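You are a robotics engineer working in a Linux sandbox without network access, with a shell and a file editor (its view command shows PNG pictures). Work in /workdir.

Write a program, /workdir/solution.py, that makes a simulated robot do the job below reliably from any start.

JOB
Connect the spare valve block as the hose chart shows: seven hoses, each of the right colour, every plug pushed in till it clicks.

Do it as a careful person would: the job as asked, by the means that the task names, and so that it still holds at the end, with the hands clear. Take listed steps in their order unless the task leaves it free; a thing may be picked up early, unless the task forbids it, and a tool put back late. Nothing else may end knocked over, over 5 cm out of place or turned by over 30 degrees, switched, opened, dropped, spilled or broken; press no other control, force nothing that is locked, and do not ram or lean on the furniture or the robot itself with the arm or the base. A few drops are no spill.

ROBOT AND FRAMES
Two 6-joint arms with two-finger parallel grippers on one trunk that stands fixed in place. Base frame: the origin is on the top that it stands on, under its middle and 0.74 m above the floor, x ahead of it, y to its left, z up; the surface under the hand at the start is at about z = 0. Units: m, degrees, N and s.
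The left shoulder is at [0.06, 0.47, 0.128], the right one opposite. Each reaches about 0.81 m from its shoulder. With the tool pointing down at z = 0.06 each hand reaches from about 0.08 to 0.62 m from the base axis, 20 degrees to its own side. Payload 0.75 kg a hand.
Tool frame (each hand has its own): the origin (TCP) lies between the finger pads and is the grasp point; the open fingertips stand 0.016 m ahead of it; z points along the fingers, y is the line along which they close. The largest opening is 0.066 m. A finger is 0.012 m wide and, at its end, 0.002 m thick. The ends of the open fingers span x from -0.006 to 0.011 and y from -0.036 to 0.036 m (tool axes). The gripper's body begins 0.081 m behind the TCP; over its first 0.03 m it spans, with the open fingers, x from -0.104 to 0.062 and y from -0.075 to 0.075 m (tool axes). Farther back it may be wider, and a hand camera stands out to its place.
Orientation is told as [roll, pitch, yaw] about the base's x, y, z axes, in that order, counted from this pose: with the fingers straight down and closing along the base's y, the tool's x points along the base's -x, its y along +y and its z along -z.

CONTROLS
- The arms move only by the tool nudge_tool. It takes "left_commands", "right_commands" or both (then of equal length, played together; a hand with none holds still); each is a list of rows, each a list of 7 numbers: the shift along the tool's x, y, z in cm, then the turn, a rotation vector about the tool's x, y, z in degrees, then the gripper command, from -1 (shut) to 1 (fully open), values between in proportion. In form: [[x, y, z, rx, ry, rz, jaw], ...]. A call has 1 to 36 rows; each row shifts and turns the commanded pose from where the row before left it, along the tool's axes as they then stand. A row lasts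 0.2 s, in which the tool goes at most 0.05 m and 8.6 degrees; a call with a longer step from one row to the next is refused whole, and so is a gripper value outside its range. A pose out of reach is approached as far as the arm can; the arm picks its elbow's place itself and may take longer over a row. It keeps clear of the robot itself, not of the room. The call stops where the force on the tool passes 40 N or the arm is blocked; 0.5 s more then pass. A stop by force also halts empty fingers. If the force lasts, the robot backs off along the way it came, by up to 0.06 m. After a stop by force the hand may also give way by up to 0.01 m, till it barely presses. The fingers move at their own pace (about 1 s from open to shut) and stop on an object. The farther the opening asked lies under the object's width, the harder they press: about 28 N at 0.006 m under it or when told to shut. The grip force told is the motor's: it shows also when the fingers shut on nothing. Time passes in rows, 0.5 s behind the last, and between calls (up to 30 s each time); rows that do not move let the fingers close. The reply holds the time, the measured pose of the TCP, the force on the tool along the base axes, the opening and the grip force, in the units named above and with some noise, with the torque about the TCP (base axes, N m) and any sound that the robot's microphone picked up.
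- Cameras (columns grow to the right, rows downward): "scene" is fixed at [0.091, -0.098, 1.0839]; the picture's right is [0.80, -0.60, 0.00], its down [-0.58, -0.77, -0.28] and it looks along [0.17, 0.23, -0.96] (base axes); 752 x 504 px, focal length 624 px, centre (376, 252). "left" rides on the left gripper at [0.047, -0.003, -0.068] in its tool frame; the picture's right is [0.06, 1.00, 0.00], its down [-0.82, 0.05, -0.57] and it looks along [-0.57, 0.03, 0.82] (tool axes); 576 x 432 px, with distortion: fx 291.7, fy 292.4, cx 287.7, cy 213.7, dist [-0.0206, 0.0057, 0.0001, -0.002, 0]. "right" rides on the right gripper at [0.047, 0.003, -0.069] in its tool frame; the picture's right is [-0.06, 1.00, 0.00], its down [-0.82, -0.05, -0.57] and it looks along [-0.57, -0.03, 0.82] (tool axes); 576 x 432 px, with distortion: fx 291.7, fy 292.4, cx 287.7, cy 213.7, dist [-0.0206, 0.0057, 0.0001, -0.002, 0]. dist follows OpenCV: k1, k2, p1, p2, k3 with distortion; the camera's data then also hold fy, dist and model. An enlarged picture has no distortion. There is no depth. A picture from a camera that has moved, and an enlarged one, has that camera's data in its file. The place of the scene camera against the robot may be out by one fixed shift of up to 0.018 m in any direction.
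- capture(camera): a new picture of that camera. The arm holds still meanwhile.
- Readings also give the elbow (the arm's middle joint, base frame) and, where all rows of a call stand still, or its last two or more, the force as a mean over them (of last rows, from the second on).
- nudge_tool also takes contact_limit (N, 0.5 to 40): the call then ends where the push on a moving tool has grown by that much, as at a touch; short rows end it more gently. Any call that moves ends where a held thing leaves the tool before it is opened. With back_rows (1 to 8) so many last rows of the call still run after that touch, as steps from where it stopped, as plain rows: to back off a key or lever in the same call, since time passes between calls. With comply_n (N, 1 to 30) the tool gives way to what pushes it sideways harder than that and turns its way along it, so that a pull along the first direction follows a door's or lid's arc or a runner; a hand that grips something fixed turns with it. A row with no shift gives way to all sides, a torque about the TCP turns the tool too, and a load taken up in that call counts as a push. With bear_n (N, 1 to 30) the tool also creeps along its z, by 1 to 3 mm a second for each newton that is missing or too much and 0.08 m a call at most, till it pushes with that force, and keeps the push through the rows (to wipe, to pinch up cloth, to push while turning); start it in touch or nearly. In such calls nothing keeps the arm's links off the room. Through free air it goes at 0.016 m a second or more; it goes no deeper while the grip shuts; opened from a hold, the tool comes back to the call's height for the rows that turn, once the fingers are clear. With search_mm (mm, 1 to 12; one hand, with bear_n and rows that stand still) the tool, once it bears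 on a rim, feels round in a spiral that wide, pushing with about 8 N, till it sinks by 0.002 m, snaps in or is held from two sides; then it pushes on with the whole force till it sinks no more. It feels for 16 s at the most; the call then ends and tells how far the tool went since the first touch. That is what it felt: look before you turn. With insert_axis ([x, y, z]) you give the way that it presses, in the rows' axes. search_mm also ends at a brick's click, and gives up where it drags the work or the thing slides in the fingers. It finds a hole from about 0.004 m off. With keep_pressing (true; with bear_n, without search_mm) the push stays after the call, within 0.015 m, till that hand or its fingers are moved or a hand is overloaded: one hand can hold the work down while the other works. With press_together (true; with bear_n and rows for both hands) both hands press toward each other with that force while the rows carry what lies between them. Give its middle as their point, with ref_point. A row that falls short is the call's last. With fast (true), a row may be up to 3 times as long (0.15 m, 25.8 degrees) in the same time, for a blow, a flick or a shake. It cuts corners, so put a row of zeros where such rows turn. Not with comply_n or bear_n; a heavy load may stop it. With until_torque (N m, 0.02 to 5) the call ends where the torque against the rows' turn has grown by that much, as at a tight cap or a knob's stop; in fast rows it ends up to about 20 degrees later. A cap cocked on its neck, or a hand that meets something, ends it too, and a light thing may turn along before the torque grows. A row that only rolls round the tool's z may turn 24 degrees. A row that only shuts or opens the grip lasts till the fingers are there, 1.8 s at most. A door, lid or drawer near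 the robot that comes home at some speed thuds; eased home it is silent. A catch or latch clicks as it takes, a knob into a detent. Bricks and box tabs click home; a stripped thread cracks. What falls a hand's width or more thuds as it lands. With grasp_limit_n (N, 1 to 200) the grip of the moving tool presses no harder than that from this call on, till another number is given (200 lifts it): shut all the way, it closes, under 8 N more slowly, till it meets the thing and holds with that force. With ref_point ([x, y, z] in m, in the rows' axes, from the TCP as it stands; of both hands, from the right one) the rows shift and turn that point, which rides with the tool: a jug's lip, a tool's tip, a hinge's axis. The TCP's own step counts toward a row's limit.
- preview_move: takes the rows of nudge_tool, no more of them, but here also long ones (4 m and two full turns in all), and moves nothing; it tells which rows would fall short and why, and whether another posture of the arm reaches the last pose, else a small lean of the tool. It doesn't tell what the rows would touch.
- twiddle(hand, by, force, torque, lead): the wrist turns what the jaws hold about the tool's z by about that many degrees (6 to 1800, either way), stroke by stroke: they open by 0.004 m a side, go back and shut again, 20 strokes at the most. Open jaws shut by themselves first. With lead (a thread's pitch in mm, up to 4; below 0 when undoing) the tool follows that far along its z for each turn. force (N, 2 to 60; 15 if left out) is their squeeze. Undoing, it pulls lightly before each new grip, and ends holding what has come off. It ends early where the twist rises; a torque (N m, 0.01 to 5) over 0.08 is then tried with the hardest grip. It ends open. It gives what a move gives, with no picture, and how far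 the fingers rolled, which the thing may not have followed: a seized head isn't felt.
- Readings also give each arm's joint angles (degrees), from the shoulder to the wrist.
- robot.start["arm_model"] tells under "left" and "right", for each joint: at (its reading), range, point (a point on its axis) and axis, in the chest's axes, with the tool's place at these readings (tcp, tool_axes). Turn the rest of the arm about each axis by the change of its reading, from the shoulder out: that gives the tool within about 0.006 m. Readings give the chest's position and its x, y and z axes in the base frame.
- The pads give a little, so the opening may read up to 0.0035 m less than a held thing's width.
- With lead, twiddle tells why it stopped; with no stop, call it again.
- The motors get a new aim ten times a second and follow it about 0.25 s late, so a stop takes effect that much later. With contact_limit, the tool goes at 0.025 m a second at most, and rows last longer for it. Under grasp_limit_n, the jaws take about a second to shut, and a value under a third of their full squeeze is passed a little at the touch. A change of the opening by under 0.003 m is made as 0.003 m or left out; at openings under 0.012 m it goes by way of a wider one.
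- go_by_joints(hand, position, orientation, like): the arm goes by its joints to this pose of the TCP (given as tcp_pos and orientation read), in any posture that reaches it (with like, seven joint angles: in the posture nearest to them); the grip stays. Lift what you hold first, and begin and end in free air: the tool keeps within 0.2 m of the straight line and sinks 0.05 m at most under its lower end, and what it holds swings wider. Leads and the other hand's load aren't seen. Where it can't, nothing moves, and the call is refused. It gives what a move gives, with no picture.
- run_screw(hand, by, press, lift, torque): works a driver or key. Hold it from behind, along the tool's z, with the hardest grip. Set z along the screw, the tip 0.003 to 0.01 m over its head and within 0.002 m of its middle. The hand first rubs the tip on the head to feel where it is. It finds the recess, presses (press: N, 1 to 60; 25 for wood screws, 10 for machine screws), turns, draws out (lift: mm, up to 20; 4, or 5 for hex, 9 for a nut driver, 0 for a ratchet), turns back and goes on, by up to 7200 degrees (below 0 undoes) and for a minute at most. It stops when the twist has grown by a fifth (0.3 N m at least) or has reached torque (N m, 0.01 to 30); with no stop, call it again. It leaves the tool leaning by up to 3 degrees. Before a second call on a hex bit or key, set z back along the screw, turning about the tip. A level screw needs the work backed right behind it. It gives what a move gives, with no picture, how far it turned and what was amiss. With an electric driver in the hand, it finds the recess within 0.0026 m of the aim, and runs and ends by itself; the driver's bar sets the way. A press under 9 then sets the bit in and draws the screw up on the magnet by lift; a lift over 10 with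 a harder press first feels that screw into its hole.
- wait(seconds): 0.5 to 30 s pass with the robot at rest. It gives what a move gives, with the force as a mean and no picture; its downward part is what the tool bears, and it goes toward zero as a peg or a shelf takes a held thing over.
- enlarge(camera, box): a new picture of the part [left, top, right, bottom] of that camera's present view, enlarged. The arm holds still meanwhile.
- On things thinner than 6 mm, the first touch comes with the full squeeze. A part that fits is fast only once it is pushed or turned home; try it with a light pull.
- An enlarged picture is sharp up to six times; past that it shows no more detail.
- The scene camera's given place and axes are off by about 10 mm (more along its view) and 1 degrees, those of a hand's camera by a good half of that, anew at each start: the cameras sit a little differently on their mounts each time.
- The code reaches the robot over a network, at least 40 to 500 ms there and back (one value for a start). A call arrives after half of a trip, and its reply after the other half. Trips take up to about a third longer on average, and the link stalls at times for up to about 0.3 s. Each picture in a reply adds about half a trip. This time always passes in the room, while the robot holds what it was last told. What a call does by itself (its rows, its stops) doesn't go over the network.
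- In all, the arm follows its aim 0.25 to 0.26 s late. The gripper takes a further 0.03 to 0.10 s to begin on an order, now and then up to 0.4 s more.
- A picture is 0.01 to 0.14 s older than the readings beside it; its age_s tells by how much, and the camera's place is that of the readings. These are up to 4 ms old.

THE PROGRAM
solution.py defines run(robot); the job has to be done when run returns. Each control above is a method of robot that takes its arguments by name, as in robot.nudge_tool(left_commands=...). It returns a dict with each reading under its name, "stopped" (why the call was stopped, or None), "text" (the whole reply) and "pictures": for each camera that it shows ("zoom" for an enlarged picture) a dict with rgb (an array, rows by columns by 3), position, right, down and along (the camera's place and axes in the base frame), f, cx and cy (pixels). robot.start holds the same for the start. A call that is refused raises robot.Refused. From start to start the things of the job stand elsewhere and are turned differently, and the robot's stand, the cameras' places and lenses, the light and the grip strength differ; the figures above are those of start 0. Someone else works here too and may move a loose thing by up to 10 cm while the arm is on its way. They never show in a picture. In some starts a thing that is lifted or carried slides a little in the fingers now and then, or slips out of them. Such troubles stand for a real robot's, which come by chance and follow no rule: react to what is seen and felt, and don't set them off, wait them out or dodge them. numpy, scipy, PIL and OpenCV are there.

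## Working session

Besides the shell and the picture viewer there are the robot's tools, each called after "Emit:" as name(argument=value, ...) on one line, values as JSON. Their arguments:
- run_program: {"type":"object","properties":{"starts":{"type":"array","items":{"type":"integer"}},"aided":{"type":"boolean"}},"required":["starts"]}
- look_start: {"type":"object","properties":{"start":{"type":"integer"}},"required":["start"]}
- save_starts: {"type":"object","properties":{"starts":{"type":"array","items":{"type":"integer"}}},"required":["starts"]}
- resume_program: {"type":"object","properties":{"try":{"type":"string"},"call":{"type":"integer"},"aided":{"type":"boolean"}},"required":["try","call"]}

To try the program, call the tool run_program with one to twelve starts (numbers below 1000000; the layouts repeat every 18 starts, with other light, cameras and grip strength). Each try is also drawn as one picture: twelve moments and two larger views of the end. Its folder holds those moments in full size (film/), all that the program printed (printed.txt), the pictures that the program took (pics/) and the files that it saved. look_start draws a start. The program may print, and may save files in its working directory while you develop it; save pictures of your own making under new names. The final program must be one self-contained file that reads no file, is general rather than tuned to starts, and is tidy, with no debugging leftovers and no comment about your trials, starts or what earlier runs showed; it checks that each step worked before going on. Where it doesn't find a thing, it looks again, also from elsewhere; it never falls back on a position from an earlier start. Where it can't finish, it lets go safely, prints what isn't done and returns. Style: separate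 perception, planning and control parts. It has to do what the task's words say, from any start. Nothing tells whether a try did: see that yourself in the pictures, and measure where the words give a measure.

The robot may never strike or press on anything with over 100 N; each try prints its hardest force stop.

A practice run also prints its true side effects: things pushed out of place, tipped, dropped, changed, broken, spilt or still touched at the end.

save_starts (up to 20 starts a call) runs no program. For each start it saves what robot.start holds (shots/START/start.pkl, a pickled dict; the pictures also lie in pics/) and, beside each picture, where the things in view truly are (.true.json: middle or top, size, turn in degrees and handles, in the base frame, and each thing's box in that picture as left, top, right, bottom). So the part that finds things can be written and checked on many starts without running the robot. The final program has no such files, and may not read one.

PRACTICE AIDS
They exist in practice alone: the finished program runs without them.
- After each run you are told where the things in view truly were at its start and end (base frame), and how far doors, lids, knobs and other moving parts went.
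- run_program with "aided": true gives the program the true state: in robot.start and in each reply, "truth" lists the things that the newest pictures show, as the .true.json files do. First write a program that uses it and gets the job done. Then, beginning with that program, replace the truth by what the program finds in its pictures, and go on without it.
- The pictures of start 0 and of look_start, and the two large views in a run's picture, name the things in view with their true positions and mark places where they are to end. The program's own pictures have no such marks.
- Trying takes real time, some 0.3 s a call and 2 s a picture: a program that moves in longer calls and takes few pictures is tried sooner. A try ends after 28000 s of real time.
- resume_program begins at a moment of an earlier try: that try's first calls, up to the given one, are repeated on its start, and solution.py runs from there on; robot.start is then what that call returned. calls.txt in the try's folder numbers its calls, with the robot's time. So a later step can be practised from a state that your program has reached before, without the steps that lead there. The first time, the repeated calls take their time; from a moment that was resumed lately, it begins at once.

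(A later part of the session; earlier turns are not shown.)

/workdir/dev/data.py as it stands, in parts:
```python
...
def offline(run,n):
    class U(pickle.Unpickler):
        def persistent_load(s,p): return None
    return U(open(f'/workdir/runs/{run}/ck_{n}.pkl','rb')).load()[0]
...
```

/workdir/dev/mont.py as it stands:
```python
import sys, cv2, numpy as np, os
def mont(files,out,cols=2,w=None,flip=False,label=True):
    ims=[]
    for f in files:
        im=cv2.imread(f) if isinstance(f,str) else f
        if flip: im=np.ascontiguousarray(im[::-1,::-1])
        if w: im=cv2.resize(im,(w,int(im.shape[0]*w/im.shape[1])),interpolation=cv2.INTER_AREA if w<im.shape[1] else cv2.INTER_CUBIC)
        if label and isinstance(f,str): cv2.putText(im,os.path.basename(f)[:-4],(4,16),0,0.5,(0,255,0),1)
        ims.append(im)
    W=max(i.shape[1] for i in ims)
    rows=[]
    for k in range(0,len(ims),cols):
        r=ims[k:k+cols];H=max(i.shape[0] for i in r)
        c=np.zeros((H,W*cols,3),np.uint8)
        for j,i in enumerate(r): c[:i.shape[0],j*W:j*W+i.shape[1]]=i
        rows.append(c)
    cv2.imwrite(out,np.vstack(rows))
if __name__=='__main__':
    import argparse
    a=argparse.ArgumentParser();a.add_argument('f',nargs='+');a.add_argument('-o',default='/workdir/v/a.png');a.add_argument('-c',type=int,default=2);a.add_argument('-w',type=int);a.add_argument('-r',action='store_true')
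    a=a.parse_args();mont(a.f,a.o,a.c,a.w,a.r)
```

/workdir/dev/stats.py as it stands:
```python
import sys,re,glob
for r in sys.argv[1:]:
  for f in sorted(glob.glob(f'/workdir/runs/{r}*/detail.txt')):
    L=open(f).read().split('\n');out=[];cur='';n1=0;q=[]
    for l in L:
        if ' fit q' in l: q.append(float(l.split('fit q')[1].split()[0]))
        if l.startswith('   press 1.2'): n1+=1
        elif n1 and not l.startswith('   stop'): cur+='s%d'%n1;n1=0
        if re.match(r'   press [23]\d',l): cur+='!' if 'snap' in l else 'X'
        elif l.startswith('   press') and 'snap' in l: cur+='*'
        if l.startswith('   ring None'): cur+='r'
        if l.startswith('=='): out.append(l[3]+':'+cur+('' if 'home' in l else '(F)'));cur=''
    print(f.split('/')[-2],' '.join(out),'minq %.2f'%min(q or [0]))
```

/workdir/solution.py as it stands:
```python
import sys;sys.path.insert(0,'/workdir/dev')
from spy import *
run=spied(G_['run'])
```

Emit:
run_program(starts=[8,1,6,9,10,11,12,13,14,15,16,17])

```text
start 8: the program ran to its end; ended at 1076 s after 824 calls; force stops 13, the hardest at 40 N; side effects: none; picture: runs/031_start8/film.png
truly, at the start (base frame, m): blue air hose middle [0.453, 0.32, 0.004]; hose plug middle [0.313, 0.309, 0.007], turned -85.0 degrees; hose plug middle [0.594, 0.331, 0.007], turned -85.0 degrees; blue air hose middle [0.444, 0.271, 0.004]; hose plug middle [0.305, 0.25, 0.007], turned -81.0 degrees; hose plug middle [0.584, 0.293, 0.007], turned -81.0 degrees; blue air hose middle [0.409, 0.199, 0.004]; hose plug middle [0.268, 0.193, 0.007], turned -88.0 degrees; hose plug middle [0.55, 0.204, 0.007], turned -88.0 degrees; blue air hose middle [0.393, 0.145, 0.004]; hose plug middle [0.252, 0.146,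 0.007], turned -90.0 degrees; hose plug middle [0.534, 0.144, 0.007], turned -91.0 degrees; black air hose middle [0.462, -0.162, 0.042]; hose plug middle [0.341, -0.104, 0.025], turned 92.0 degrees; hose plug middle [0.587, -0.215, 0.009], turned 44.0 degrees; black air hose middle [0.37, -0.197, 0.006]
truly, at the end (base frame, m): blue air hose middle [0.356, 0.043, 0.066]; hose plug middle [0.399, 0.087, 0.034], turned 90.0 degrees; hose plug middle [0.454, 0.019, 0.1], turned -90.0 degrees; blue air hose middle [0.355, 0.064, 0.071]; hose plug middle [0.399, 0.053, 0.034], turned 90.0 degrees; hose plug middle [0.454, 0.087, 0.1], turned -90.0 degrees; blue air hose middle [0.355, -0.009, 0.071]; hose plug middle [0.399, 0.019, 0.034], turned 90.0 degrees; hose plug middle [0.454, -0.015, 0.1], turned -89.0 degrees; blue air hose middle [0.355, 0.017, 0.07]; hose plug middle [0.399, -0.015, 0.034], turned 89.0 degrees; hose plug middle [0.454, 0.053, 0.1], turned -90.0 degrees; black air hose middle [0.355, -0.055, 0.074]; hose plug middle [0.399, -0.083, 0.034], turned -90.0 degrees; hose plug middle [0.454, -0.049, 0.1], turned 90.0 degrees; black air hose middle [0.355, -0.087, 0.07]
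port 7: stopped in row 5 (right hand): the held thing left the tool; the commanded pose is now the measured one
Done: 1-C blue, 2-A blue, 3-D blue, 4-B blue, 5-G black, 6-E black, 7-F red.

start 1: the program ran to its end; ended at 1141 s after 844 calls; force stops 12, the hardest at 40 N; side effects: none; picture: runs/031_start1/film.png
truly, at the start (base frame, m): blue air hose middle [0.358, 0.296, 0.008]; hose plug middle [0.248, 0.384, 0.007], turned -127.0 degrees; hose plug middle [0.46, 0.199, 0.007], turned -140.0 degrees; blue air hose middle [0.438, 0.304, 0.004]; hose plug middle [0.297, 0.306, 0.007], turned -89.0 degrees; hose plug middle [0.578, 0.297, 0.007], turned -93.0 degrees; blue air hose middle [0.37, 0.237, 0.004]; hose plug middle [0.23, 0.255, 0.007], turned -97.0 degrees; hose plug middle [0.51, 0.219, 0.007], turned -97.0 degrees; blue air hose middle [0.373, 0.151, 0.004]; hose plug middle [0.232, 0.147, 0.007], turned -88.0 degrees; hose plug middle [0.514, 0.156, 0.007], turned -88.0 degrees; black air hose middle [0.378, -0.197, 0.004]; hose plug middle [0.24, -0.219, 0.007], turned -77.0 degrees; hose plug middle [0.519, -0.195, 0.007], turned -94.0 degrees; black air hose middle [0.292, -0.178, 0.006]
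truly, at the end (base frame, m): blue air hose middle [0.355, 0.066, 0.073]; hose plug middle [0.399, 0.054, 0.034], turned 86.0 degrees; hose plug middle [0.454, 0.087, 0.1], turned -91.0 degrees; blue air hose middle [0.356, 0.043, 0.067]; hose plug middle [0.399, 0.087, 0.034], turned 90.0 degrees; hose plug middle [0.454, 0.019, 0.1], turned -90.0 degrees; blue air hose middle [0.355, -0.008, 0.072]; hose plug middle [0.399, 0.019, 0.034], turned 89.0 degrees; hose plug middle [0.454, -0.015, 0.1], turned -90.0 degrees; blue air hose middle [0.355, 0.02, 0.07]; hose plug middle [0.399, -0.015, 0.034], turned 89.0 degrees; hose plug middle [0.454, 0.053, 0.1], turned -91.0 degrees; black air hose middle [0.356, -0.054, 0.071]; hose plug middle [0.399, -0.083, 0.034], turned 91.0 degrees; hose plug middle [0.454, -0.048, 0.1], turned -92.0 degrees; black air hose middle [0.356, -0.081, 0.072]
port 7: stopped in row 7 (right hand): the held thing left the tool; the commanded pose is now the measured one
port B: stopped in row 5 (left hand): the held thing left the tool; the commanded pose is now the measured one
Done: 1-C blue, 2-A blue, 3-D blue, 4-B blue, 5-G black, 6-E black, 7-F red.

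start 6: the program ran to its end; ended at 1199 s after 823 calls; force stops 9, the hardest at 41 N; side effects: none; picture: runs/031_start6/film.png
truly, at the start (base frame, m): blue air hose middle [0.322, 0.28, 0.004]; hose plug middle [0.186, 0.242, 0.007], turned -74.0 degrees; hose plug middle [0.458, 0.318, 0.007], turned -74.0 degrees; blue air hose middle [0.296, 0.183, 0.004]; hose plug middle [0.154, 0.181, 0.007], turned -89.0 degrees; hose plug middle [0.436, 0.187, 0.007], turned -88.0 degrees; blue air hose middle [0.354, 0.169, 0.004]; hose plug middle [0.214, 0.157, 0.007], turned -82.0 degrees; hose plug middle [0.495, 0.172, 0.007], turned -90.0 degrees; blue air hose middle [0.311, 0.105, 0.004]; hose plug middle [0.17, 0.093, 0.007], turned -85.0 degrees; hose plug middle [0.451, 0.116, 0.007], turned -85.0 degrees; black air hose middle [0.379, -0.212, 0.007]; hose plug middle [0.243, -0.248, 0.007], turned -75.0 degrees; hose plug middle [0.516, -0.177, 0.008], turned -76.0 degrees; black air hose middle [0.432, -0.3, 0.004]
truly, at the end (base frame, m): blue air hose middle [0.306, -0.007, 0.067]; hose plug middle [0.349, 0.037, 0.034], turned 90.0 degrees; hose plug middle [0.404, -0.031, 0.1], turned -90.0 degrees; blue air hose middle [0.305, -0.058, 0.074]; hose plug middle [0.349, -0.031, 0.034], turned 89.0 degrees; hose plug middle [0.404, -0.065, 0.1], turned -89.0 degrees; blue air hose middle [0.304, 0.015, 0.072]; hose plug middle [0.349, 0.003, 0.034], turned 89.0 degrees; hose plug middle [0.403, 0.037, 0.1], turned -89.0 degrees; blue air hose middle [0.305, -0.034, 0.071]; hose plug middle [0.349, -0.065, 0.034], turned 88.0 degrees; hose plug middle [0.403, 0.003, 0.1], turned -89.0 degrees; black air hose middle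 [0.305, -0.135, 0.07]; hose plug middle [0.349, -0.099, 0.034], turned 91.0 degrees; hose plug middle [0.404, -0.167, 0.1], turned -90.0 degrees; black air hose middle [0.306, -0.103, 0.069]
port 6: the fingers did not get down beside the plug
Done: 1-C blue, 2-A blue, 3-D blue, 4-B blue, 5-G black, 6-E black, 7-F red.

start 9: the program ran to its end; ended at 1354 s after 836 calls; force stops 12, the hardest at 40 N; side effects: none; picture: runs/031_start9/film.png
truly, at the start (base frame, m): blue air hose middle [0.507, 0.316, 0.004]; hose plug middle [0.372, 0.356, 0.007], turned -107.0 degrees; hose plug middle [0.642, 0.275, 0.007], turned -107.0 degrees; blue air hose middle [0.409, 0.248, 0.004]; hose plug middle [0.268, 0.243, 0.007], turned -88.0 degrees; hose plug middle [0.55, 0.252, 0.007], turned -88.0 degrees; blue air hose middle [0.503, 0.174, 0.004]; hose plug middle [0.364, 0.155, 0.007], turned -85.0 degrees; hose plug middle [0.641, 0.204, 0.007], turned -75.0 degrees; blue air hose middle [0.404, 0.129, 0.004]; hose plug middle [0.265, 0.109, 0.007], turned -84.0 degrees; hose plug middle [0.542, 0.159, 0.007], turned -76.0 degrees; black air hose middle [0.382, -0.16, 0.004]; hose plug middle [0.243, -0.14, 0.007], turned -98.0 degrees; hose plug middle [0.522, -0.18, 0.007], turned -98.0 degrees; black air hose middle [0.405, -0.221, 0.004]
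truly, at the end (base frame, m): blue air hose middle [0.355, 0.065, 0.072]; hose plug middle [0.399, 0.053, 0.034], turned 89.0 degrees; hose plug middle [0.453, 0.087, 0.1], turned -89.0 degrees; blue air hose middle [0.355, -0.008, 0.07]; hose plug middle [0.399, 0.019, 0.034], turned 89.0 degrees; hose plug middle [0.454, -0.015, 0.1], turned -90.0 degrees; blue air hose middle [0.356, 0.042, 0.067]; hose plug middle [0.399, 0.087, 0.034], turned 90.0 degrees; hose plug middle [0.453, 0.019, 0.1], turned -90.0 degrees; blue air hose middle [0.355, 0.018, 0.07]; hose plug middle [0.399, -0.015, 0.034], turned 88.0 degrees; hose plug middle [0.453, 0.053, 0.1], turned -89.0 degrees; black air hose middle [0.355, -0.084, 0.07]; hose plug middle [0.399, -0.049, 0.034], turned 91.0 degrees; hose plug middle [0.454, -0.117, 0.1], turned -90.0 degrees; black air hose middle [0.355, -0.054, 0.073]
port 3: stopped in row 5 (left hand): the held thing left the tool; the commanded pose is now the measured one
Done: 1-C blue, 2-A blue, 3-D blue, 4-B blue, 5-G black, 6-E black, 7-F red.

start 10: the program ran to its end; ended at 1050 s after 822 calls; force stops 14, the hardest at 40 N; side effects: none; picture: runs/031_start10/film.png
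truly, at the start (base frame, m): blue air hose middle [0.376, 0.277, 0.004]; hose plug middle [0.239, 0.242, 0.007], turned -76.0 degrees; blue air hose middle [0.29, 0.171, 0.004]; hose plug middle [0.155, 0.129, 0.007], turned -72.0 degrees; hose plug middle [0.424, 0.214, 0.007], turned -72.0 degrees; blue air hose middle [0.518, 0.166, 0.004]; hose plug middle [0.38, 0.133, 0.007], turned -77.0 degrees; hose plug middle [0.655, 0.198, 0.007], turned -77.0 degrees; blue air hose middle [0.392, 0.098, 0.004]; hose plug middle [0.252, 0.083, 0.007], turned -84.0 degrees; hose plug middle [0.532, 0.114, 0.007], turned -84.0 degrees; black air hose middle [0.376, -0.201, 0.004]; hose plug middle [0.241, -0.16, 0.007], turned -107.0 degrees; hose plug middle [0.511, -0.243, 0.007], turned -107.0 degrees; black air hose middle [0.312, -0.231, 0.004]; hose plug middle [0.179, -0.185, 0.007], turned -109.0 degrees
truly, at the end (base frame, m): blue air hose middle [0.356, -0.007, 0.067]; hose plug middle [0.399, 0.037, 0.034], turned 90.0 degrees; hose plug middle [0.453, -0.031, 0.1], turned -90.0 degrees; blue air hose middle [0.355, -0.059, 0.074]; hose plug middle [0.399, -0.031, 0.034], turned 90.0 degrees; hose plug middle [0.454, -0.065, 0.1], turned -89.0 degrees; blue air hose middle [0.354, 0.015, 0.072]; hose plug middle [0.399, 0.003, 0.034], turned 89.0 degrees; hose plug middle [0.453, 0.037, 0.1], turned -90.0 degrees; blue air hose middle [0.355, -0.033, 0.072]; hose plug middle [0.399, -0.065, 0.034], turned 89.0 degrees; hose plug middle [0.453, 0.003, 0.101], turned -86.0 degrees; black air hose middle [0.355, -0.134, 0.071]; hose plug middle [0.399, -0.099, 0.034], turned 91.0 degrees; hose plug middle [0.454, -0.167, 0.1], turned -91.0 degrees; black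 air hose middle [0.355, -0.105, 0.073]
Done: 1-C blue, 2-A blue, 3-D blue, 4-B blue, 5-G black, 6-E black, 7-F red.

start 11: the program ran to its end; ended at 1268 s after 843 calls; force stops 12, the hardest at 40 N; side effects: none; picture: runs/031_start11/film.png
truly, at the start (base frame, m): blue air hose middle [0.433, 0.348, 0.004]; hose plug middle [0.292, 0.359, 0.007], turned -94.0 degrees; hose plug middle [0.574, 0.337, 0.007], turned -94.0 degrees; blue air hose middle [0.463, 0.26, 0.004]; hose plug middle [0.322, 0.246, 0.007], turned -84.0 degrees; hose plug middle [0.603, 0.273, 0.007], turned -84.0 degrees; blue air hose middle [0.421, 0.219, 0.004]; hose plug middle [0.281, 0.205, 0.007], turned -84.0 degrees; hose plug middle [0.561, 0.233, 0.007], turned -84.0 degrees; blue air hose middle [0.338, 0.157, 0.004]; hose plug middle [0.197, 0.146, 0.007], turned -86.0 degrees; hose plug middle [0.478, 0.168, 0.007], turned -86.0 degrees; black air hose middle [0.309, -0.173, 0.004]; hose plug middle [0.171, -0.145, 0.007], turned -102.0 degrees; hose plug middle [0.447, -0.203, 0.007], turned -102.0 degrees; black air hose middle [0.479, -0.236, 0.004]
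truly, at the end (base frame, m): blue air hose middle [0.355, 0.043, 0.067]; hose plug middle [0.399, 0.087, 0.034], turned 90.0 degrees; hose plug middle [0.453, 0.019, 0.1], turned -90.0 degrees; blue air hose middle [0.355, 0.064, 0.071]; hose plug middle [0.399, 0.054, 0.034], turned 88.0 degrees; hose plug middle [0.454, 0.087, 0.1], turned -90.0 degrees; blue air hose middle [0.354, -0.008, 0.073]; hose plug middle [0.399, 0.019, 0.034], turned 89.0 degrees; hose plug middle [0.453, -0.015, 0.1], turned -89.0 degrees; blue air hose middle [0.355, 0.017, 0.07]; hose plug middle [0.399, -0.015, 0.034], turned 89.0 degrees; hose plug middle [0.454, 0.053, 0.1], turned -91.0 degrees; black air hose middle [0.355, -0.085, 0.071]; hose plug middle [0.398, -0.049, 0.034], turned 92.0 degrees; hose plug middle [0.454, -0.117, 0.1], turned -91.0 degrees; black air hose middle [0.355, -0.054, 0.073]
port C: the left arm cannot reach [0.425 0.021 0.112]
Done: 1-C blue, 2-A blue, 3-D blue, 4-B blue, 5-G black, 6-E black, 7-F red.

start 12: the program ran to its end; ended at 1088 s after 766 calls; force stops 12, the hardest at 40 N; side effects: none; picture: runs/031_start12/film.png
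truly, at the start (base frame, m): blue air hose middle [0.32, 0.312, 0.004]; hose plug middle [0.193, 0.25, 0.007], turned -64.0 degrees; hose plug middle [0.447, 0.373, 0.007], turned -64.0 degrees; blue air hose middle [0.471, 0.266, 0.004]; hose plug middle [0.33, 0.265, 0.007], turned -90.0 degrees; hose plug middle [0.612, 0.266, 0.007], turned -90.0 degrees; blue air hose middle [0.426, 0.213, 0.004]; hose plug middle [0.285, 0.213, 0.007], turned -90.0 degrees; hose plug middle [0.567, 0.213, 0.007], turned -90.0 degrees; blue air hose middle [0.366, 0.182, 0.004]; hose plug middle [0.227, 0.206, 0.007], turned -100.0 degrees; hose plug middle [0.505, 0.158, 0.007], turned -100.0 degrees; black air hose middle [0.351, -0.178, 0.006]; hose plug middle [0.477, -0.243, 0.007], turned -115.0 degrees; black air hose middle [0.396, -0.182, 0.004]; hose plug middle [0.259, -0.213, 0.007], turned -74.0 degrees
truly, at the end (base frame, m): blue air hose middle [0.355, 0.064, 0.072]; hose plug middle [0.454, 0.087, 0.1], turned -90.0 degrees; blue air hose middle [0.356, 0.042, 0.067]; hose plug middle [0.399, 0.087, 0.034], turned 90.0 degrees; blue air hose middle [0.355, 0.018, 0.072]; hose plug middle [0.454, 0.053, 0.101], turned -81.0 degrees; cable grommet middle [0.239, -0.46, 0.027], turned -90.0 degrees; cable grommet middle [0.239, -0.36, 0.027], turned -90.0 degrees; rail thumb nut middle [0.286, -0.435, 0.027], turned -90.0 degrees; rail thumb nut middle [0.286, -0.385, 0.027], turned -90.0 degrees; rail spacer middle [0.286, -0.485, 0.024], turned -90.0 degrees; rail spacer middle [0.286, -0.335, 0.024], turned -90.0 degrees; terminal rail middle [0.341, -0.41, 0.031], turned -90.0 degrees; housing parts board middle [0.351, -0.41, 0.013], turned -90.0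 degrees; housing end plate middle [0.406, -0.41, 0.034], turned -90.0 degrees; housing front flange middle [0.261, -0.625, 0.017], turned to -0.0 degrees (shut 0.0, open 110.0)
truly, parts that move: housing front flange turns from 0 (shut) to 110 (open) degrees: -0 at the start, -0 to -0 on the way, -0 at the end
Done: 1-C blue, 2-A blue, 3-D blue, 4-B blue, 5-G black, 6-E black, 7-F red.

start 13: the program ran to its end; ended at 1346 s after 906 calls; force stops 11, the hardest at 40 N; side effects: none; picture: runs/031_start13/film.png
truly, at the start (base frame, m): blue air hose middle [0.344, 0.263, 0.004]; hose plug middle [0.203, 0.256, 0.007], turned -87.0 degrees; hose plug middle [0.484, 0.27, 0.007], turned -87.0 degrees; blue air hose middle [0.505, 0.253, 0.004]; hose plug middle [0.366, 0.23, 0.007], turned -81.0 degrees; hose plug middle [0.645, 0.275, 0.007], turned -81.0 degrees; blue air hose middle [0.431, 0.227, 0.004]; hose plug middle [0.291, 0.21, 0.007], turned -83.0 degrees; hose plug middle [0.571, 0.244, 0.007], turned -83.0 degrees; blue air hose middle [0.352, 0.179, 0.004]; hose plug middle [0.211, 0.18, 0.007], turned -90.0 degrees; hose plug middle [0.493, 0.179, 0.007], turned -90.0 degrees; black air hose middle [0.333, -0.152, 0.004]; hose plug middle [0.199, -0.11, 0.007], turned -107.0 degrees; hose plug middle [0.468, -0.194, 0.007], turned -107.0 degrees; black air hose middle [0.349, -0.234, 0.004]
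truly, at the end (base frame, m): blue air hose middle [0.356, 0.043, 0.067]; hose plug middle [0.399, 0.087, 0.034], turned 90.0 degrees; hose plug middle [0.453, 0.019, 0.1], turned -90.0 degrees; blue air hose middle [0.355, 0.065, 0.072]; hose plug middle [0.399, 0.053, 0.034], turned 89.0 degrees; hose plug middle [0.454, 0.087, 0.1], turned -88.0 degrees; blue air hose middle [0.355, -0.007, 0.074]; hose plug middle [0.398, 0.019, 0.034], turned 89.0 degrees; hose plug middle [0.453, -0.015, 0.1], turned -91.0 degrees; blue air hose middle [0.355, 0.016, 0.071]; hose plug middle [0.399, -0.015, 0.034], turned 89.0 degrees; hose plug middle [0.454, 0.053, 0.1], turned -90.0 degrees; black air hose middle [0.355, -0.084, 0.07]; hose plug middle [0.399, -0.049, 0.034], turned 92.0 degrees; hose plug middle [0.454, -0.117, 0.1], turned -90.0 degrees; black air hose middle [0.356, -0.053, 0.071]
port E: stopped in row 6 (right hand): the held thing left the tool; the commanded pose is now the measured one
Done: 1-C blue, 2-A blue, 3-D blue, 4-B blue, 5-G black, 6-E black, 7-F red.

start 14: the program ran to its end; ended at 1060 s after 828 calls; force stops 12, the hardest at 40 N; side effects: none; picture: runs/031_start14/film.png
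truly, at the start (base frame, m): blue air hose middle [0.524, 0.232, 0.004]; hose plug middle [0.383, 0.227, 0.007], turned -88.0 degrees; hose plug middle [0.665, 0.236, 0.007], turned -88.0 degrees; blue air hose middle [0.394, 0.265, 0.004]; hose plug middle [0.253, 0.266, 0.007], turned -90.0 degrees; hose plug middle [0.535, 0.265, 0.007], turned -90.0 degrees; blue air hose middle [0.356, 0.207, 0.004]; hose plug middle [0.215, 0.211, 0.007], turned -92.0 degrees; hose plug middle [0.497, 0.203, 0.007], turned -92.0 degrees; blue air hose middle [0.316, 0.142, 0.004]; hose plug middle [0.175, 0.135, 0.007], turned -87.0 degrees; hose plug middle [0.457, 0.149, 0.007], turned -87.0 degrees; black air hose middle [0.382, -0.176, 0.004]; hose plug middle [0.242, -0.167, 0.007], turned -94.0 degrees; hose plug middle [0.523, -0.186, 0.007], turned -94.0 degrees; black air hose middle [0.391, -0.245, 0.004]
truly, at the end (base frame, m): blue air hose middle [0.356, 0.043, 0.066]; hose plug middle [0.399, 0.087, 0.034], turned 90.0 degrees; hose plug middle [0.454, 0.019, 0.1], turned -90.0 degrees; blue air hose middle [0.354, 0.064, 0.071]; hose plug middle [0.398, 0.053, 0.034], turned 88.0 degrees; hose plug middle [0.452, 0.087, 0.1], turned -91.0 degrees; blue air hose middle [0.355, -0.009, 0.072]; hose plug middle [0.399, 0.019, 0.034], turned 89.0 degrees; hose plug middle [0.454, -0.015, 0.1], turned -90.0 degrees; blue air hose middle [0.355, 0.017, 0.071]; hose plug middle [0.399, -0.015, 0.034], turned 89.0 degrees; hose plug middle [0.453, 0.053, 0.1], turned -89.0 degrees; black air hose middle [0.355, -0.085, 0.071]; hose plug middle [0.399, -0.049, 0.034], turned 91.0 degrees; hose plug middle [0.454, -0.117, 0.1], turned -89.0 degrees; black air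 hose middle [0.354, -0.055, 0.074]
Done: 1-C blue, 2-A blue, 3-D blue, 4-B blue, 5-G black, 6-E black, 7-F red.

start 15: the program ran to its end; ended at 989 s after 769 calls; force stops 11, the hardest at 40 N; side effects: none; picture: runs/031_start15/film.png
truly, at the start (base frame, m): blue air hose middle [0.524, 0.337, 0.004]; hose plug middle [0.395, 0.28, 0.007], turned -66.0 degrees; hose plug middle [0.652, 0.395, 0.007], turned -66.0 degrees; blue air hose middle [0.429, 0.263, 0.004]; hose plug middle [0.288, 0.267, 0.007], turned -92.0 degrees; hose plug middle [0.57, 0.258, 0.007], turned -92.0 degrees; blue air hose middle [0.347, 0.18, 0.004]; hose plug middle [0.206, 0.167, 0.007], turned -85.0 degrees; hose plug middle [0.487, 0.192, 0.007], turned -85.0 degrees; blue air hose middle [0.406, 0.142, 0.004]; hose plug middle [0.265, 0.144, 0.007], turned -91.0 degrees; hose plug middle [0.547, 0.139, 0.007], turned -91.0 degrees; black air hose middle [0.388, -0.183, 0.004]; hose plug middle [0.247, -0.176, 0.007], turned -93.0 degrees; hose plug middle [0.529, -0.191, 0.007], turned -93.0 degrees; black air hose middle [0.388, -0.29, 0.016]
truly, at the end (base frame, m): blue air hose middle [0.356, 0.044, 0.068]; hose plug middle [0.399, 0.087, 0.034], turned 90.0 degrees; hose plug middle [0.453, 0.019, 0.1], turned -89.0 degrees; blue air hose middle [0.355, 0.064, 0.073]; hose plug middle [0.399, 0.053, 0.034], turned 89.0 degrees; hose plug middle [0.454, 0.087, 0.1], turned -89.0 degrees; blue air hose middle [0.355, -0.009, 0.073]; hose plug middle [0.399, 0.019, 0.034], turned 89.0 degrees; hose plug middle [0.453, -0.015, 0.1], turned -90.0 degrees; blue air hose middle [0.356, 0.017, 0.072]; hose plug middle [0.399, -0.015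, 0.034], turned 89.0 degrees; hose plug middle [0.454, 0.053, 0.1], turned -87.0 degrees; black air hose middle [0.355, -0.084, 0.07]; hose plug middle [0.398, -0.049, 0.034], turned 92.0 degrees; hose plug middle [0.454, -0.117, 0.1], turned -91.0 degrees; black air hose middle [0.355, -0.055, 0.072]
Done: 1-C blue, 2-A blue, 3-D blue, 4-B blue, 5-G black, 6-E black, 7-F red.

start 16: the program ran to its end; ended at 1129 s after 788 calls; force stops 14, the hardest at 40 N; side effects: none; picture: runs/031_start16/film.png
truly, at the start (base frame, m): blue air hose middle [0.288, 0.302, 0.004]; hose plug middle [0.148, 0.318, 0.007], turned -96.0 degrees; hose plug middle [0.428, 0.286, 0.007], turned -97.0 degrees; blue air hose middle [0.335, 0.182, 0.008]; hose plug middle [0.195, 0.196, 0.007], turned -97.0 degrees; hose plug middle [0.476, 0.174, 0.008], turned -91.0 degrees; blue air hose middle [0.417, 0.182, 0.006]; hose plug middle [0.291, 0.118, 0.008], turned -63.0 degrees; hose plug middle [0.542, 0.246, 0.007], turned -63.0 degrees; blue air hose middle [0.39, 0.151, 0.004]; hose plug middle [0.25, 0.133, 0.007], turned -83.0 degrees; hose plug middle [0.529, 0.17, 0.007], turned -82.0 degrees; black air hose middle [0.376, -0.182, 0.004]; hose plug middle [0.236, -0.172, 0.007], turned -95.0 degrees; hose plug middle [0.517, -0.194, 0.007], turned -95.0 degrees; black air hose middle [0.407, -0.234, 0.004]
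truly, at the end (base frame, m): blue air hose middle [0.356, 0.042, 0.067]; hose plug middle [0.399, 0.087, 0.034], turned 90.0 degrees; hose plug middle [0.454, 0.019, 0.1], turned -89.0 degrees; blue air hose middle [0.355, 0.065, 0.071]; hose plug middle [0.399, 0.053, 0.034], turned 90.0 degrees; hose plug middle [0.454, 0.087, 0.1], turned -122.0 degrees; blue air hose middle [0.355, -0.01, 0.07]; hose plug middle [0.399, 0.019, 0.034], turned 90.0 degrees; hose plug middle [0.454, -0.015, 0.1], turned -103.0 degrees; blue air hose middle [0.356, 0.016, 0.07]; hose plug middle [0.399, -0.015, 0.034], turned 89.0 degrees; hose plug middle [0.454, 0.053, 0.1], turned -89.0 degrees; black air hose middle [0.355, -0.085, 0.07]; hose plug middle [0.399, -0.049, 0.034], turned 91.0 degrees; hose plug middle [0.454, -0.117, 0.1], turned -90.0 degrees; black air hose middle [0.355, -0.055, 0.074]
Done: 1-C blue, 2-A blue, 3-D blue, 4-B blue, 5-G black, 6-E black, 7-F red.

start 17: the program ran to its end; ended at 1000 s after 766 calls; force stops 13, the hardest at 40 N; side effects: none; picture: runs/031_start17/film.png
truly, at the start (base frame, m): blue air hose middle [0.499, 0.307, 0.004]; hose plug middle [0.358, 0.299, 0.007], turned -86.0 degrees; hose plug middle [0.64, 0.316, 0.007], turned -87.0 degrees; blue air hose middle [0.408, 0.267, 0.004]; hose plug middle [0.267, 0.264, 0.007], turned -89.0 degrees; hose plug middle [0.549, 0.271, 0.007], turned -89.0 degrees; blue air hose middle [0.478, 0.216, 0.004]; hose plug middle [0.34, 0.187, 0.007], turned -78.0 degrees; hose plug middle [0.616, 0.244, 0.007], turned -78.0 degrees; blue air hose middle [0.396, 0.132, 0.004]; hose plug middle [0.256, 0.115, 0.007], turned -83.0 degrees; hose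 plug middle [0.536, 0.149, 0.007], turned -83.0 degrees; black air hose middle [0.349, -0.197, 0.004]; hose plug middle [0.209, -0.209, 0.007], turned -85.0 degrees; hose plug middle [0.49, -0.185, 0.007], turned -85.0 degrees; black air hose middle [0.488, -0.241, 0.004]
truly, at the end (base frame, m): blue air hose middle [0.356, 0.042, 0.066]; hose plug middle [0.399, 0.087, 0.034], turned 90.0 degrees; hose plug middle [0.454, 0.019, 0.1], turned -89.0 degrees; blue air hose middle [0.354, 0.064, 0.071]; hose plug middle [0.399, 0.053, 0.034], turned 89.0 degrees; hose plug middle [0.453, 0.087, 0.1], turned -90.0 degrees; blue air hose middle [0.355, -0.008, 0.073]; hose plug middle [0.399, 0.019, 0.034], turned 89.0 degrees; hose plug middle [0.454, -0.015, 0.1], turned -89.0 degrees; blue air hose middle [0.355, 0.016, 0.07]; hose plug middle [0.399, -0.015, 0.034], turned 89.0 degrees; hose plug middle [0.454, 0.053, 0.1], turned -90.0 degrees; black air hose middle [0.355, -0.085, 0.07]; hose plug middle [0.399, -0.049, 0.034], turned 91.0 degrees; hose plug middle [0.454, -0.117, 0.1], turned -87.0 degrees; black air hose middle [0.355, -0.054, 0.071]
Done: 1-C blue, 2-A blue, 3-D blue, 4-B blue, 5-G black, 6-E black, 7-F red.
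```

```bash
cd /workdir; python dev/stats.py 031; cat > dev/clicks.py <<'E'
import sys,glob,pickle,re
from data import *
for r in sys.argv[1:]:
  for d in sorted(glob.glob(f'/workdir/runs/{r}*')):
    n=max(int(f.split('_')[-1][:-4]) for f in glob.glob(d+'/ck_*'));job=offline(d.split('/')[-1],n)
    print(d.split('_')[-1],[h.clicks for h in job.hands],end='; ')
E
cd dev; python clicks.py 031; cd ..; echo; awk '/== B home/,/== A home/' runs/031_start14/detail.txt | tail -22 | cut -c1-100; python dev/mont.py $(for s in 8 12 14 16; do ls runs/031_start$s/film/11_*; done) -c 2 -w 640
```

```text
031_start1 4:s7! 3:s9! 2:s7! 1:s9X! 5:s12! 6:s9! 7:(F) 7:s9! E:s9! F:s9* G:s10! D:s7! C:s10! B:(F) B:s9X! A:s9! minq 0.15
031_start10 4:s8! 3:s7! 2:s8! 1:s9! 5:s14s7! 6:s8! 7:s8! E:s9! F:s9! G:s9! D:s9XXrr! C:s9! B:s10! A:s8* minq 0.15
031_start11 4:s9! 3:s8! 2:s8! 1:s8! 5:s7* 6:s11! 7:s8! E:s11XX* F:s9! G:s8! D:s7X C:s8r(F) C:s6! B:s9! A:s8! minq 0.13
031_start12 4:s8* 3:s9! 2:s9! 1:s7! 5:s8! 6:s9! 7:s8! E:s7! F:s9! G:s10! D:s7! C:s8! B:s7! A:s7! minq 0.13
031_start13 4:s8! 3:s9* 2:s10! 1:s7X* 5:s9! 6:s8* 7:s9! E:(F) E:s12X! F:s9! G:s9! D:s11s10rs8! C:s11* B:s9X! A:s10! minq 0.14
031_start14 4:s8! 3:s9X! 2:s6* 1:s9! 5:s8! 6:s8! 7:s8! E:s8! F:s8! G:s9s7s9! D:s8! C:s9! B:s9! A:s7X minq 0.13
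031_start15 4:s7! 3:s8! 2:s8! 1:s8! 5:s11! 6:s8* 7:s9! E:s8! F:s8! G:s8! D:s8! C:s8! B:s8! A:s9! minq 0.12
031_start16 4:s9X! 3:s9! 2:s10! 1:s12! 5:s8! 6:s9! 7:s8! E:s7! F:s8! G:s13! D:s8! C:s8! B:s8! A:s9! minq 0.13
031_start17 4:s9! 3:s9! 2:s11! 1:s8! 5:s8! 6:s8! 7:s10! E:s7! F:s7! G:s9! D:s8! C:s7! B:s8! A:s8* minq 0.15
031_start6 4:s7* 3:s8! 2:s6! 1:s8* 5:s8! 6:(F) 6:s8* 7:s8! E:s10! F:s12* G:s12! D:s9* C:s10X! B:s9! A:s10! minq 0.13
031_start8 4:s10! 3:s8! 2:s8! 1:s7! 5:s9! 6:s10! 7:(F) 7:s9! E:s9* F:s7! G:s9! D:s7! C:s8! B:s9! A:s9! minq 0.14
031_start9 4:s9* 3:(F) 3:s8* 2:s9X! 1:s8! 5:s10! 6:s7! 7:s8* E:s8! F:s8! G:s9! D:s8X! C:s9! B:s8! A:s10X! minq 0.14
start1 [8, 6]; start10 [8, 6]; start11 [8, 6]; start12 [8, 6]; start13 [8, 6]; start14 [8, 6]; start15 [8, 6]; start16 [8, 6]; start17 [8, 6]; start6 [8, 6]; start8 [8, 6]; start9 [8, 6]; 
   tip [ 6.3  0.  -0.4] collar [-35.   -0.6   0.8] clicks 7
   ring [-0.3 -0.  -0.1]
   #145 call 805 fit q 0.41 [ 0.3 -1.2  0.3] [-2.6  1.2  3.1]
   ring [-0.3 -0.  -0.1]
   tip [ 6.8  0.2 -0.1] collar [-34.5  -2.    0.7] clicks 7
   creep err [-0.8  2.5  2.1] [ 0.1 -0.   0. ] F [-11.   14.3  -3.3]
   creep err [-1.1 -0.6  0.2] [-0.  -0.1 -0.2] F [-9.4 10.6  1. ]
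   press 3.5 [-33.7  -1.7  -1.1] [-15.  10.  -2.] 7.0  
   press 3.5 [-33.4  -1.6  -1.1] [-13.   8.  -1.] 7.0  
   press 3.5 [-31.9  -0.2  -1. ] [-10.  -2.   2.] 7.0  
   press 3.5 [-30.8   0.4  -1.1] [-12.   0.  -0.] 7.0  
   press 3.5 [-30.6   0.9  -0.2] [-26.  13.  -4.] 7.4  
   stop: stopped in row 2 (left hand): the force on the tool passed its limit at 40 N (the readings 
   press 20.0 [-28.6   0.2   1. ] [-0. -1. -0.] 7.0  STOP
   ring [-0.3  0.1  0.1]
   #146 call 819 fit q 0.38 [4.8 0.  1.1] [43.6  3.7  0.5]
   ring [-0.3  0.1  0.1]
   tip [11.9  0.1 -0.6] collar [-29.4  -0.3   2.1] clicks 7
   creep err [-1.5  0.7  0.4] [-0.2  0.1 -0.1] F [-11.5  14.2  -3.2]
   creep err [-4.2 -1.4 -2.4] [ 0.5  0.4 -0.3] F [-15.8  14.2  -2.1]
   press 3.5 [-25.7   1.3   0.7] [-12.   7.   0.] 6.4  
== A home call 827 t 1056.7
```

View /workdir/v/a.png

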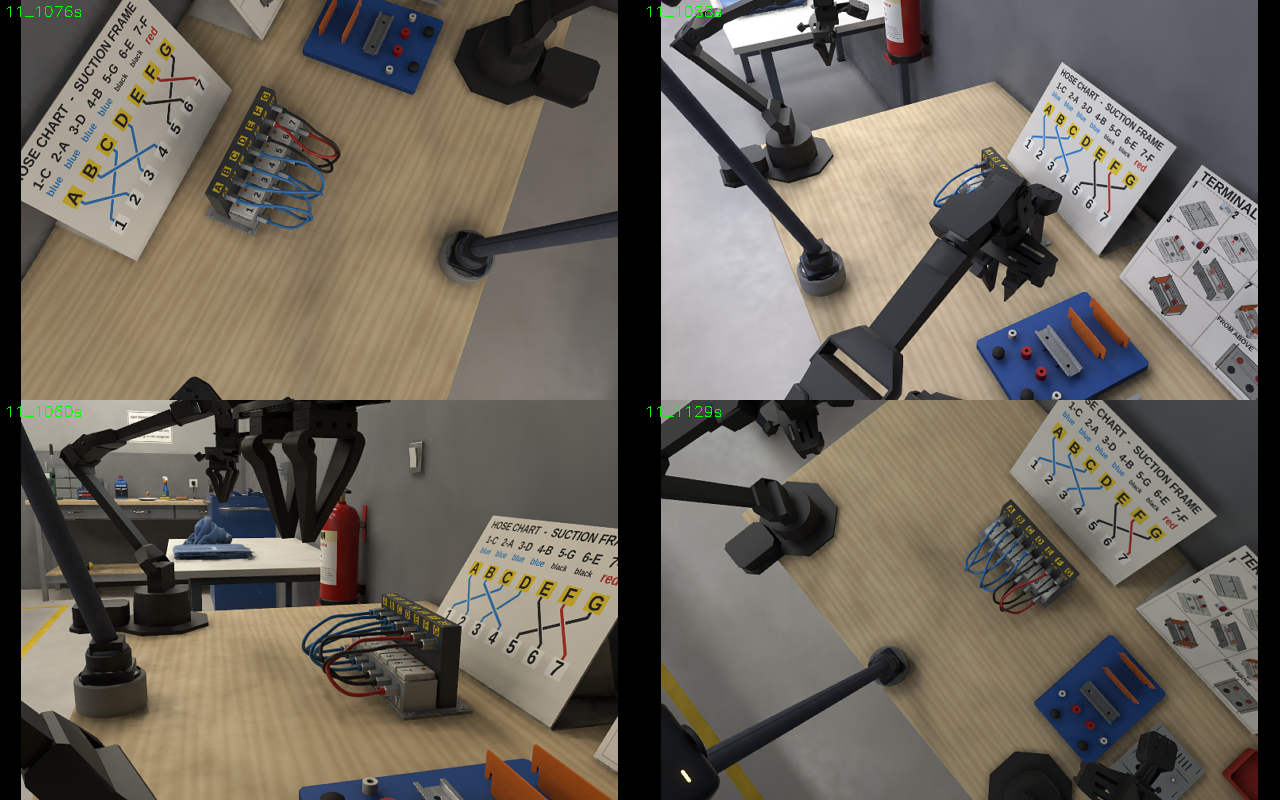

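```bash
cd /workdir && wc -l src/* && cat build.py && cat src/0_head.txt && cat src/r_job.py
```

```text
    7 src/0_head.txt
   85 src/a_geometry.py
  100 src/b_view.py
  132 src/c_block.py
  100 src/d_plugs.py
  169 src/e_fit.py
  131 src/f_trace.py
   76 src/g_chart.py
   87 src/k_plan.py
   77 src/m_kin.py
  205 src/n_arm.py
  253 src/p_hand.py
  183 src/r_job.py
 1605 total
import glob,sys
parts=[open(f).read().strip('\n') for f in sorted(glob.glob('/workdir/src/[a-y]_*.py'))]
head=open('/workdir/src/0_head.txt').read()
open('/workdir/solution.py','w').write(head+'\n\n\n'.join(parts)+'\n')
"""Connects the valve block as its hose chart shows.

Each hand finds the block, calibrates itself against it and serves its own side. Every hose is first plugged into its
lower port and laid out on the table; then its loose end is brought round to the upper port. A plug is lined up with
its port by close pictures, slid in, and pushed by its collar till it clicks.
"""

# ----------------------------------------------------------------------------
# The job
# ----------------------------------------------------------------------------

HOSE_VIEWS = ([(0.25, 0.16), (0.26, 0.29)], [(0.27, 0.42)], [(0.2, 0.23), (0.4, 0.24), (0.4, 0.37)], [(0.3, 0.53), (0.26, 0.03)])
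TAIL_VIEWS = ([(0.23, 0.12), (0.23, 0.23)], [(0.28, 0.34), (0.28, 0.01), (0.32, 0.17)])
ATTEMPTS = 4
DOUBTFUL = 2.4


class Job:
    def __init__(self, robot):
        self.robot = robot
        self.hands = [Hand(robot, "left"), Hand(robot, "right")]
        self.active = None
        self.chart = {}
        self.home, self.started = set(), {}
        self.last_seen, self.misses = {}, []

    @property
    def filled(self):
        return self.home | set(self.started)

    def use(self, hand):
        """Make this the working hand, with the other one out of its way."""
        if hand is not self.active:
            next(other for other in self.hands if other is not hand).park()
            self.active = hand
        if hand.block is None:
            hand.calibrate()

    def hand_for(self, lower):
        return self.hands[int(PORTS[lower][1] + PORTS[self.chart[lower][0]][1] < 0)]

    def study_chart(self):
        """Read the chart with one hand's camera, with the other's, or else with the fixed camera."""
        for hand in self.hands:
            try:
                self.use(hand)
                self.chart = next(filter(None, map(read_chart, hand.chart_views())), {})
            except Setback as setback:
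                print(f"looking for the chart: {setback}")
            if self.chart:
                return
        self.active.park()
        self.chart = read_chart(View(self.robot.capture(camera="scene")["pictures"]["scene"])) or {}

    def look_for(self, hand, views, choose):
        """Survey the table, from more places if need be, till a choice can be made among its plugs."""
        survey = Survey(hand.block, self.filled)
        roots = {port: colour for port, (upper, colour) in self.chart.items()
                 if port in self.filled and upper not in self.filled}
        for places in views:
            for place in places:
                hand.survey(survey, *place)
            tails, free = sort_plugs(survey, roots, self.last_seen)
            self.last_seen.update({port: apply(inverse(hand.block), plug.centre) for port, plug in tails.items()})
            cost, plug = min(choose(survey, tails, free), key=lambda option: option[0], default=(np.inf, None))
            if cost < (np.inf if places is views[-1] else 1.2 + 0.6 * views.index(places)):
                return plug
        raise Setback("no plug was found that the hand can take")

    def best_grip(self, hand, frame, route):
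        """Cost and lean of the best way to take a plug that lets the arm go along its route; no lean if there is none."""
        above = hand.chain.within_reach(viewing_pose(frame))
        options = [(DOUBTFUL if clearance(above, hand.block) > 0.006 else np.inf, None)]
        for rank, lean in enumerate(LEANS):
            tool = frame @ grip_pose(lean)
            room = min(clearance(pose(height * UP) @ tool, hand.block) for height in (0.0, 0.045))
            if room > 0.006 and np.isfinite(hand.ease(above, tool, *hand.along(route(frame), inverse(grip_pose(lean))))):
                options.append((0.1 * rank + 2 * ramp(room, 0.025, 0.006), lean))
        return min(options, key=lambda option: option[0])

    def grip_cost(self, hand, plug, route):
        missed = sum(np.linalg.norm(place - plug.centre) < 0.02 for place in self.misses)
        return self.best_grip(hand, plug.frame, route)[0] + 1.2 * missed

    def fetch_hose(self, hand, port):
        """Take a free hose of the port's colour. Returns the route that lays it out before the port."""
        ports = [name for name in self.chart if self.hand_for(name) is hand]
        mouth, tail = hand.mouth(port), tail_places(hand.block, ports, hand.sign)[port]

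        def route(frame):
            return laying_route(frame, mouth, tail, hand)

        def choose(survey, _, free):
            return [(self.grip_cost(hand, plug, route) + hose_cost(plug, course, survey.crowding(plug), hand.sign), plug)
                    for plug, course in free if plug.colour == self.chart[port][1]]
        return self.take(hand, self.look_for(hand, HOSE_VIEWS, choose), route)

    def fetch_tail(self, hand, lower):
        """Take the loose end of the hose in a lower port. Returns the route round to its upper port."""
        root, mouth = seated_frame(hand.block, lower), hand.mouth(self.chart[lower][0])

        def route(frame):
            return looping_route(frame, root, mouth, hand)

        def choose(_, tails, __):
            return [(self.grip_cost(hand, tails[lower], route), tails[lower])] if lower in tails else []
        return self.take(hand, self.look_for(hand, TAIL_VIEWS, choose), route)

    def take(self, hand, plug, route):
        """Pick a plug up. Returns its route, from just above where it lay."""
        self.misses.append(plug.centre)
        frame = hand.sight(plug, self.filled)
        lean = self.best_grip(hand, frame, route)[1]
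        if lean is None:
            raise Setback("the hand has no room to take the plug")
        frame = hand.locate(frame, lean)
        hand.pick(frame, lean)
        self.misses.pop()
        return [pose(0.005 * UP) @ frame] + route(frame)

    def connect(self, lower, port):
        """One attempt to get a plug of the hose that belongs to a lower port home in one of its two ports."""
        hand, route = self.hand_for(lower), []
        try:
            self.use(hand)
            if port in self.started:
                hand.grip(RELEASE_GAP)
                hand.travel(at_depth(self.started[port][0], -0.002) @ PUSH_POSE)
            else:
                route = (self.fetch_hose if port == lower else self.fetch_tail)(hand, lower)
                hand.carry(*hand.along(route[1:], hand.held), still=1)
                route, clicks = rising_route(hand.mouth(port)) if port == lower else route, hand.clicks
                self.started[port] = (*hand.start_plug(hand.rolled(hand.mouth(port))), clicks)
            hand.push_home(*self.started[port])
            self.home.add(port)
            del self.started[port]
            hand.let_go()
        except Setback as setback:
            print(f"port {port}: {setback}")
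            if isinstance(setback, FellOut):
                del self.started[port]
            self.recover(hand, route)

    def recover(self, hand, route):
        """Take what the hand still holds back to the start of its route, let go and lift the hand clear."""
        try:
            if hand.holding and route:
                plug = hand.tool @ hand.held
                nearest = np.argmin([np.linalg.norm(frame[:3, 3] - plug[:3, 3]) for frame in route])
                drawn = pose(-0.03 * plug[:3, 0] * (nearest > 0)) @ hand.tool
                hand.carry(drawn, *hand.along(route[nearest::-1], hand.held), still=1)
        except Setback as setback:
            print(f"putting a plug down: {setback}")
        try:
            hand.let_go()
        except Setback as setback:
            print(f"lifting the hand: {setback}")

    def work(self):
        """Fill the lower row, then the upper one, each hand from the middle of the block outward."""
        lowers = sorted(self.chart, key=lambda name: (self.hands.index(self.hand_for(name)), abs(PORTS[name][1])))
        uppers = sorted(lowers, key=lambda name: (-self.hands.index(self.hand_for(name)), abs(PORTS[self.chart[name][0]][1])))
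        for steps in ([(lower, lower) for lower in lowers], [(lower, self.chart[lower][0]) for lower in uppers]):
            for lower, port in steps * 2:
                for _ in range(ATTEMPTS):
                    if port not in self.home and (port == lower or lower in self.home):
                        self.connect(lower, port)

    def finish(self):
        """Withdraw the working hand and tell what is left undone."""
        for _ in range(2):
            try:
                self.active.park()
                break
            except Setback as setback:
                print(f"withdrawing the hand: {setback}")
                self.recover(self.active, [])
        if not self.chart:
            print("Not done: the hose chart could not be read, so no hose is connected.")
        elif self.home != set(PORTS):
            print("Not done: no plug is home in port " + ", ".join(sorted(set(PORTS) - self.home)) + ".")
        else:
            print("Done: " + ", ".join(f"{lower}-{upper} {colour}" for lower, (upper, colour) in self.chart.items()) + ".")


def run(robot):
    job = Job(robot)
    job.study_chart()
    job.work()
    job.finish()
```

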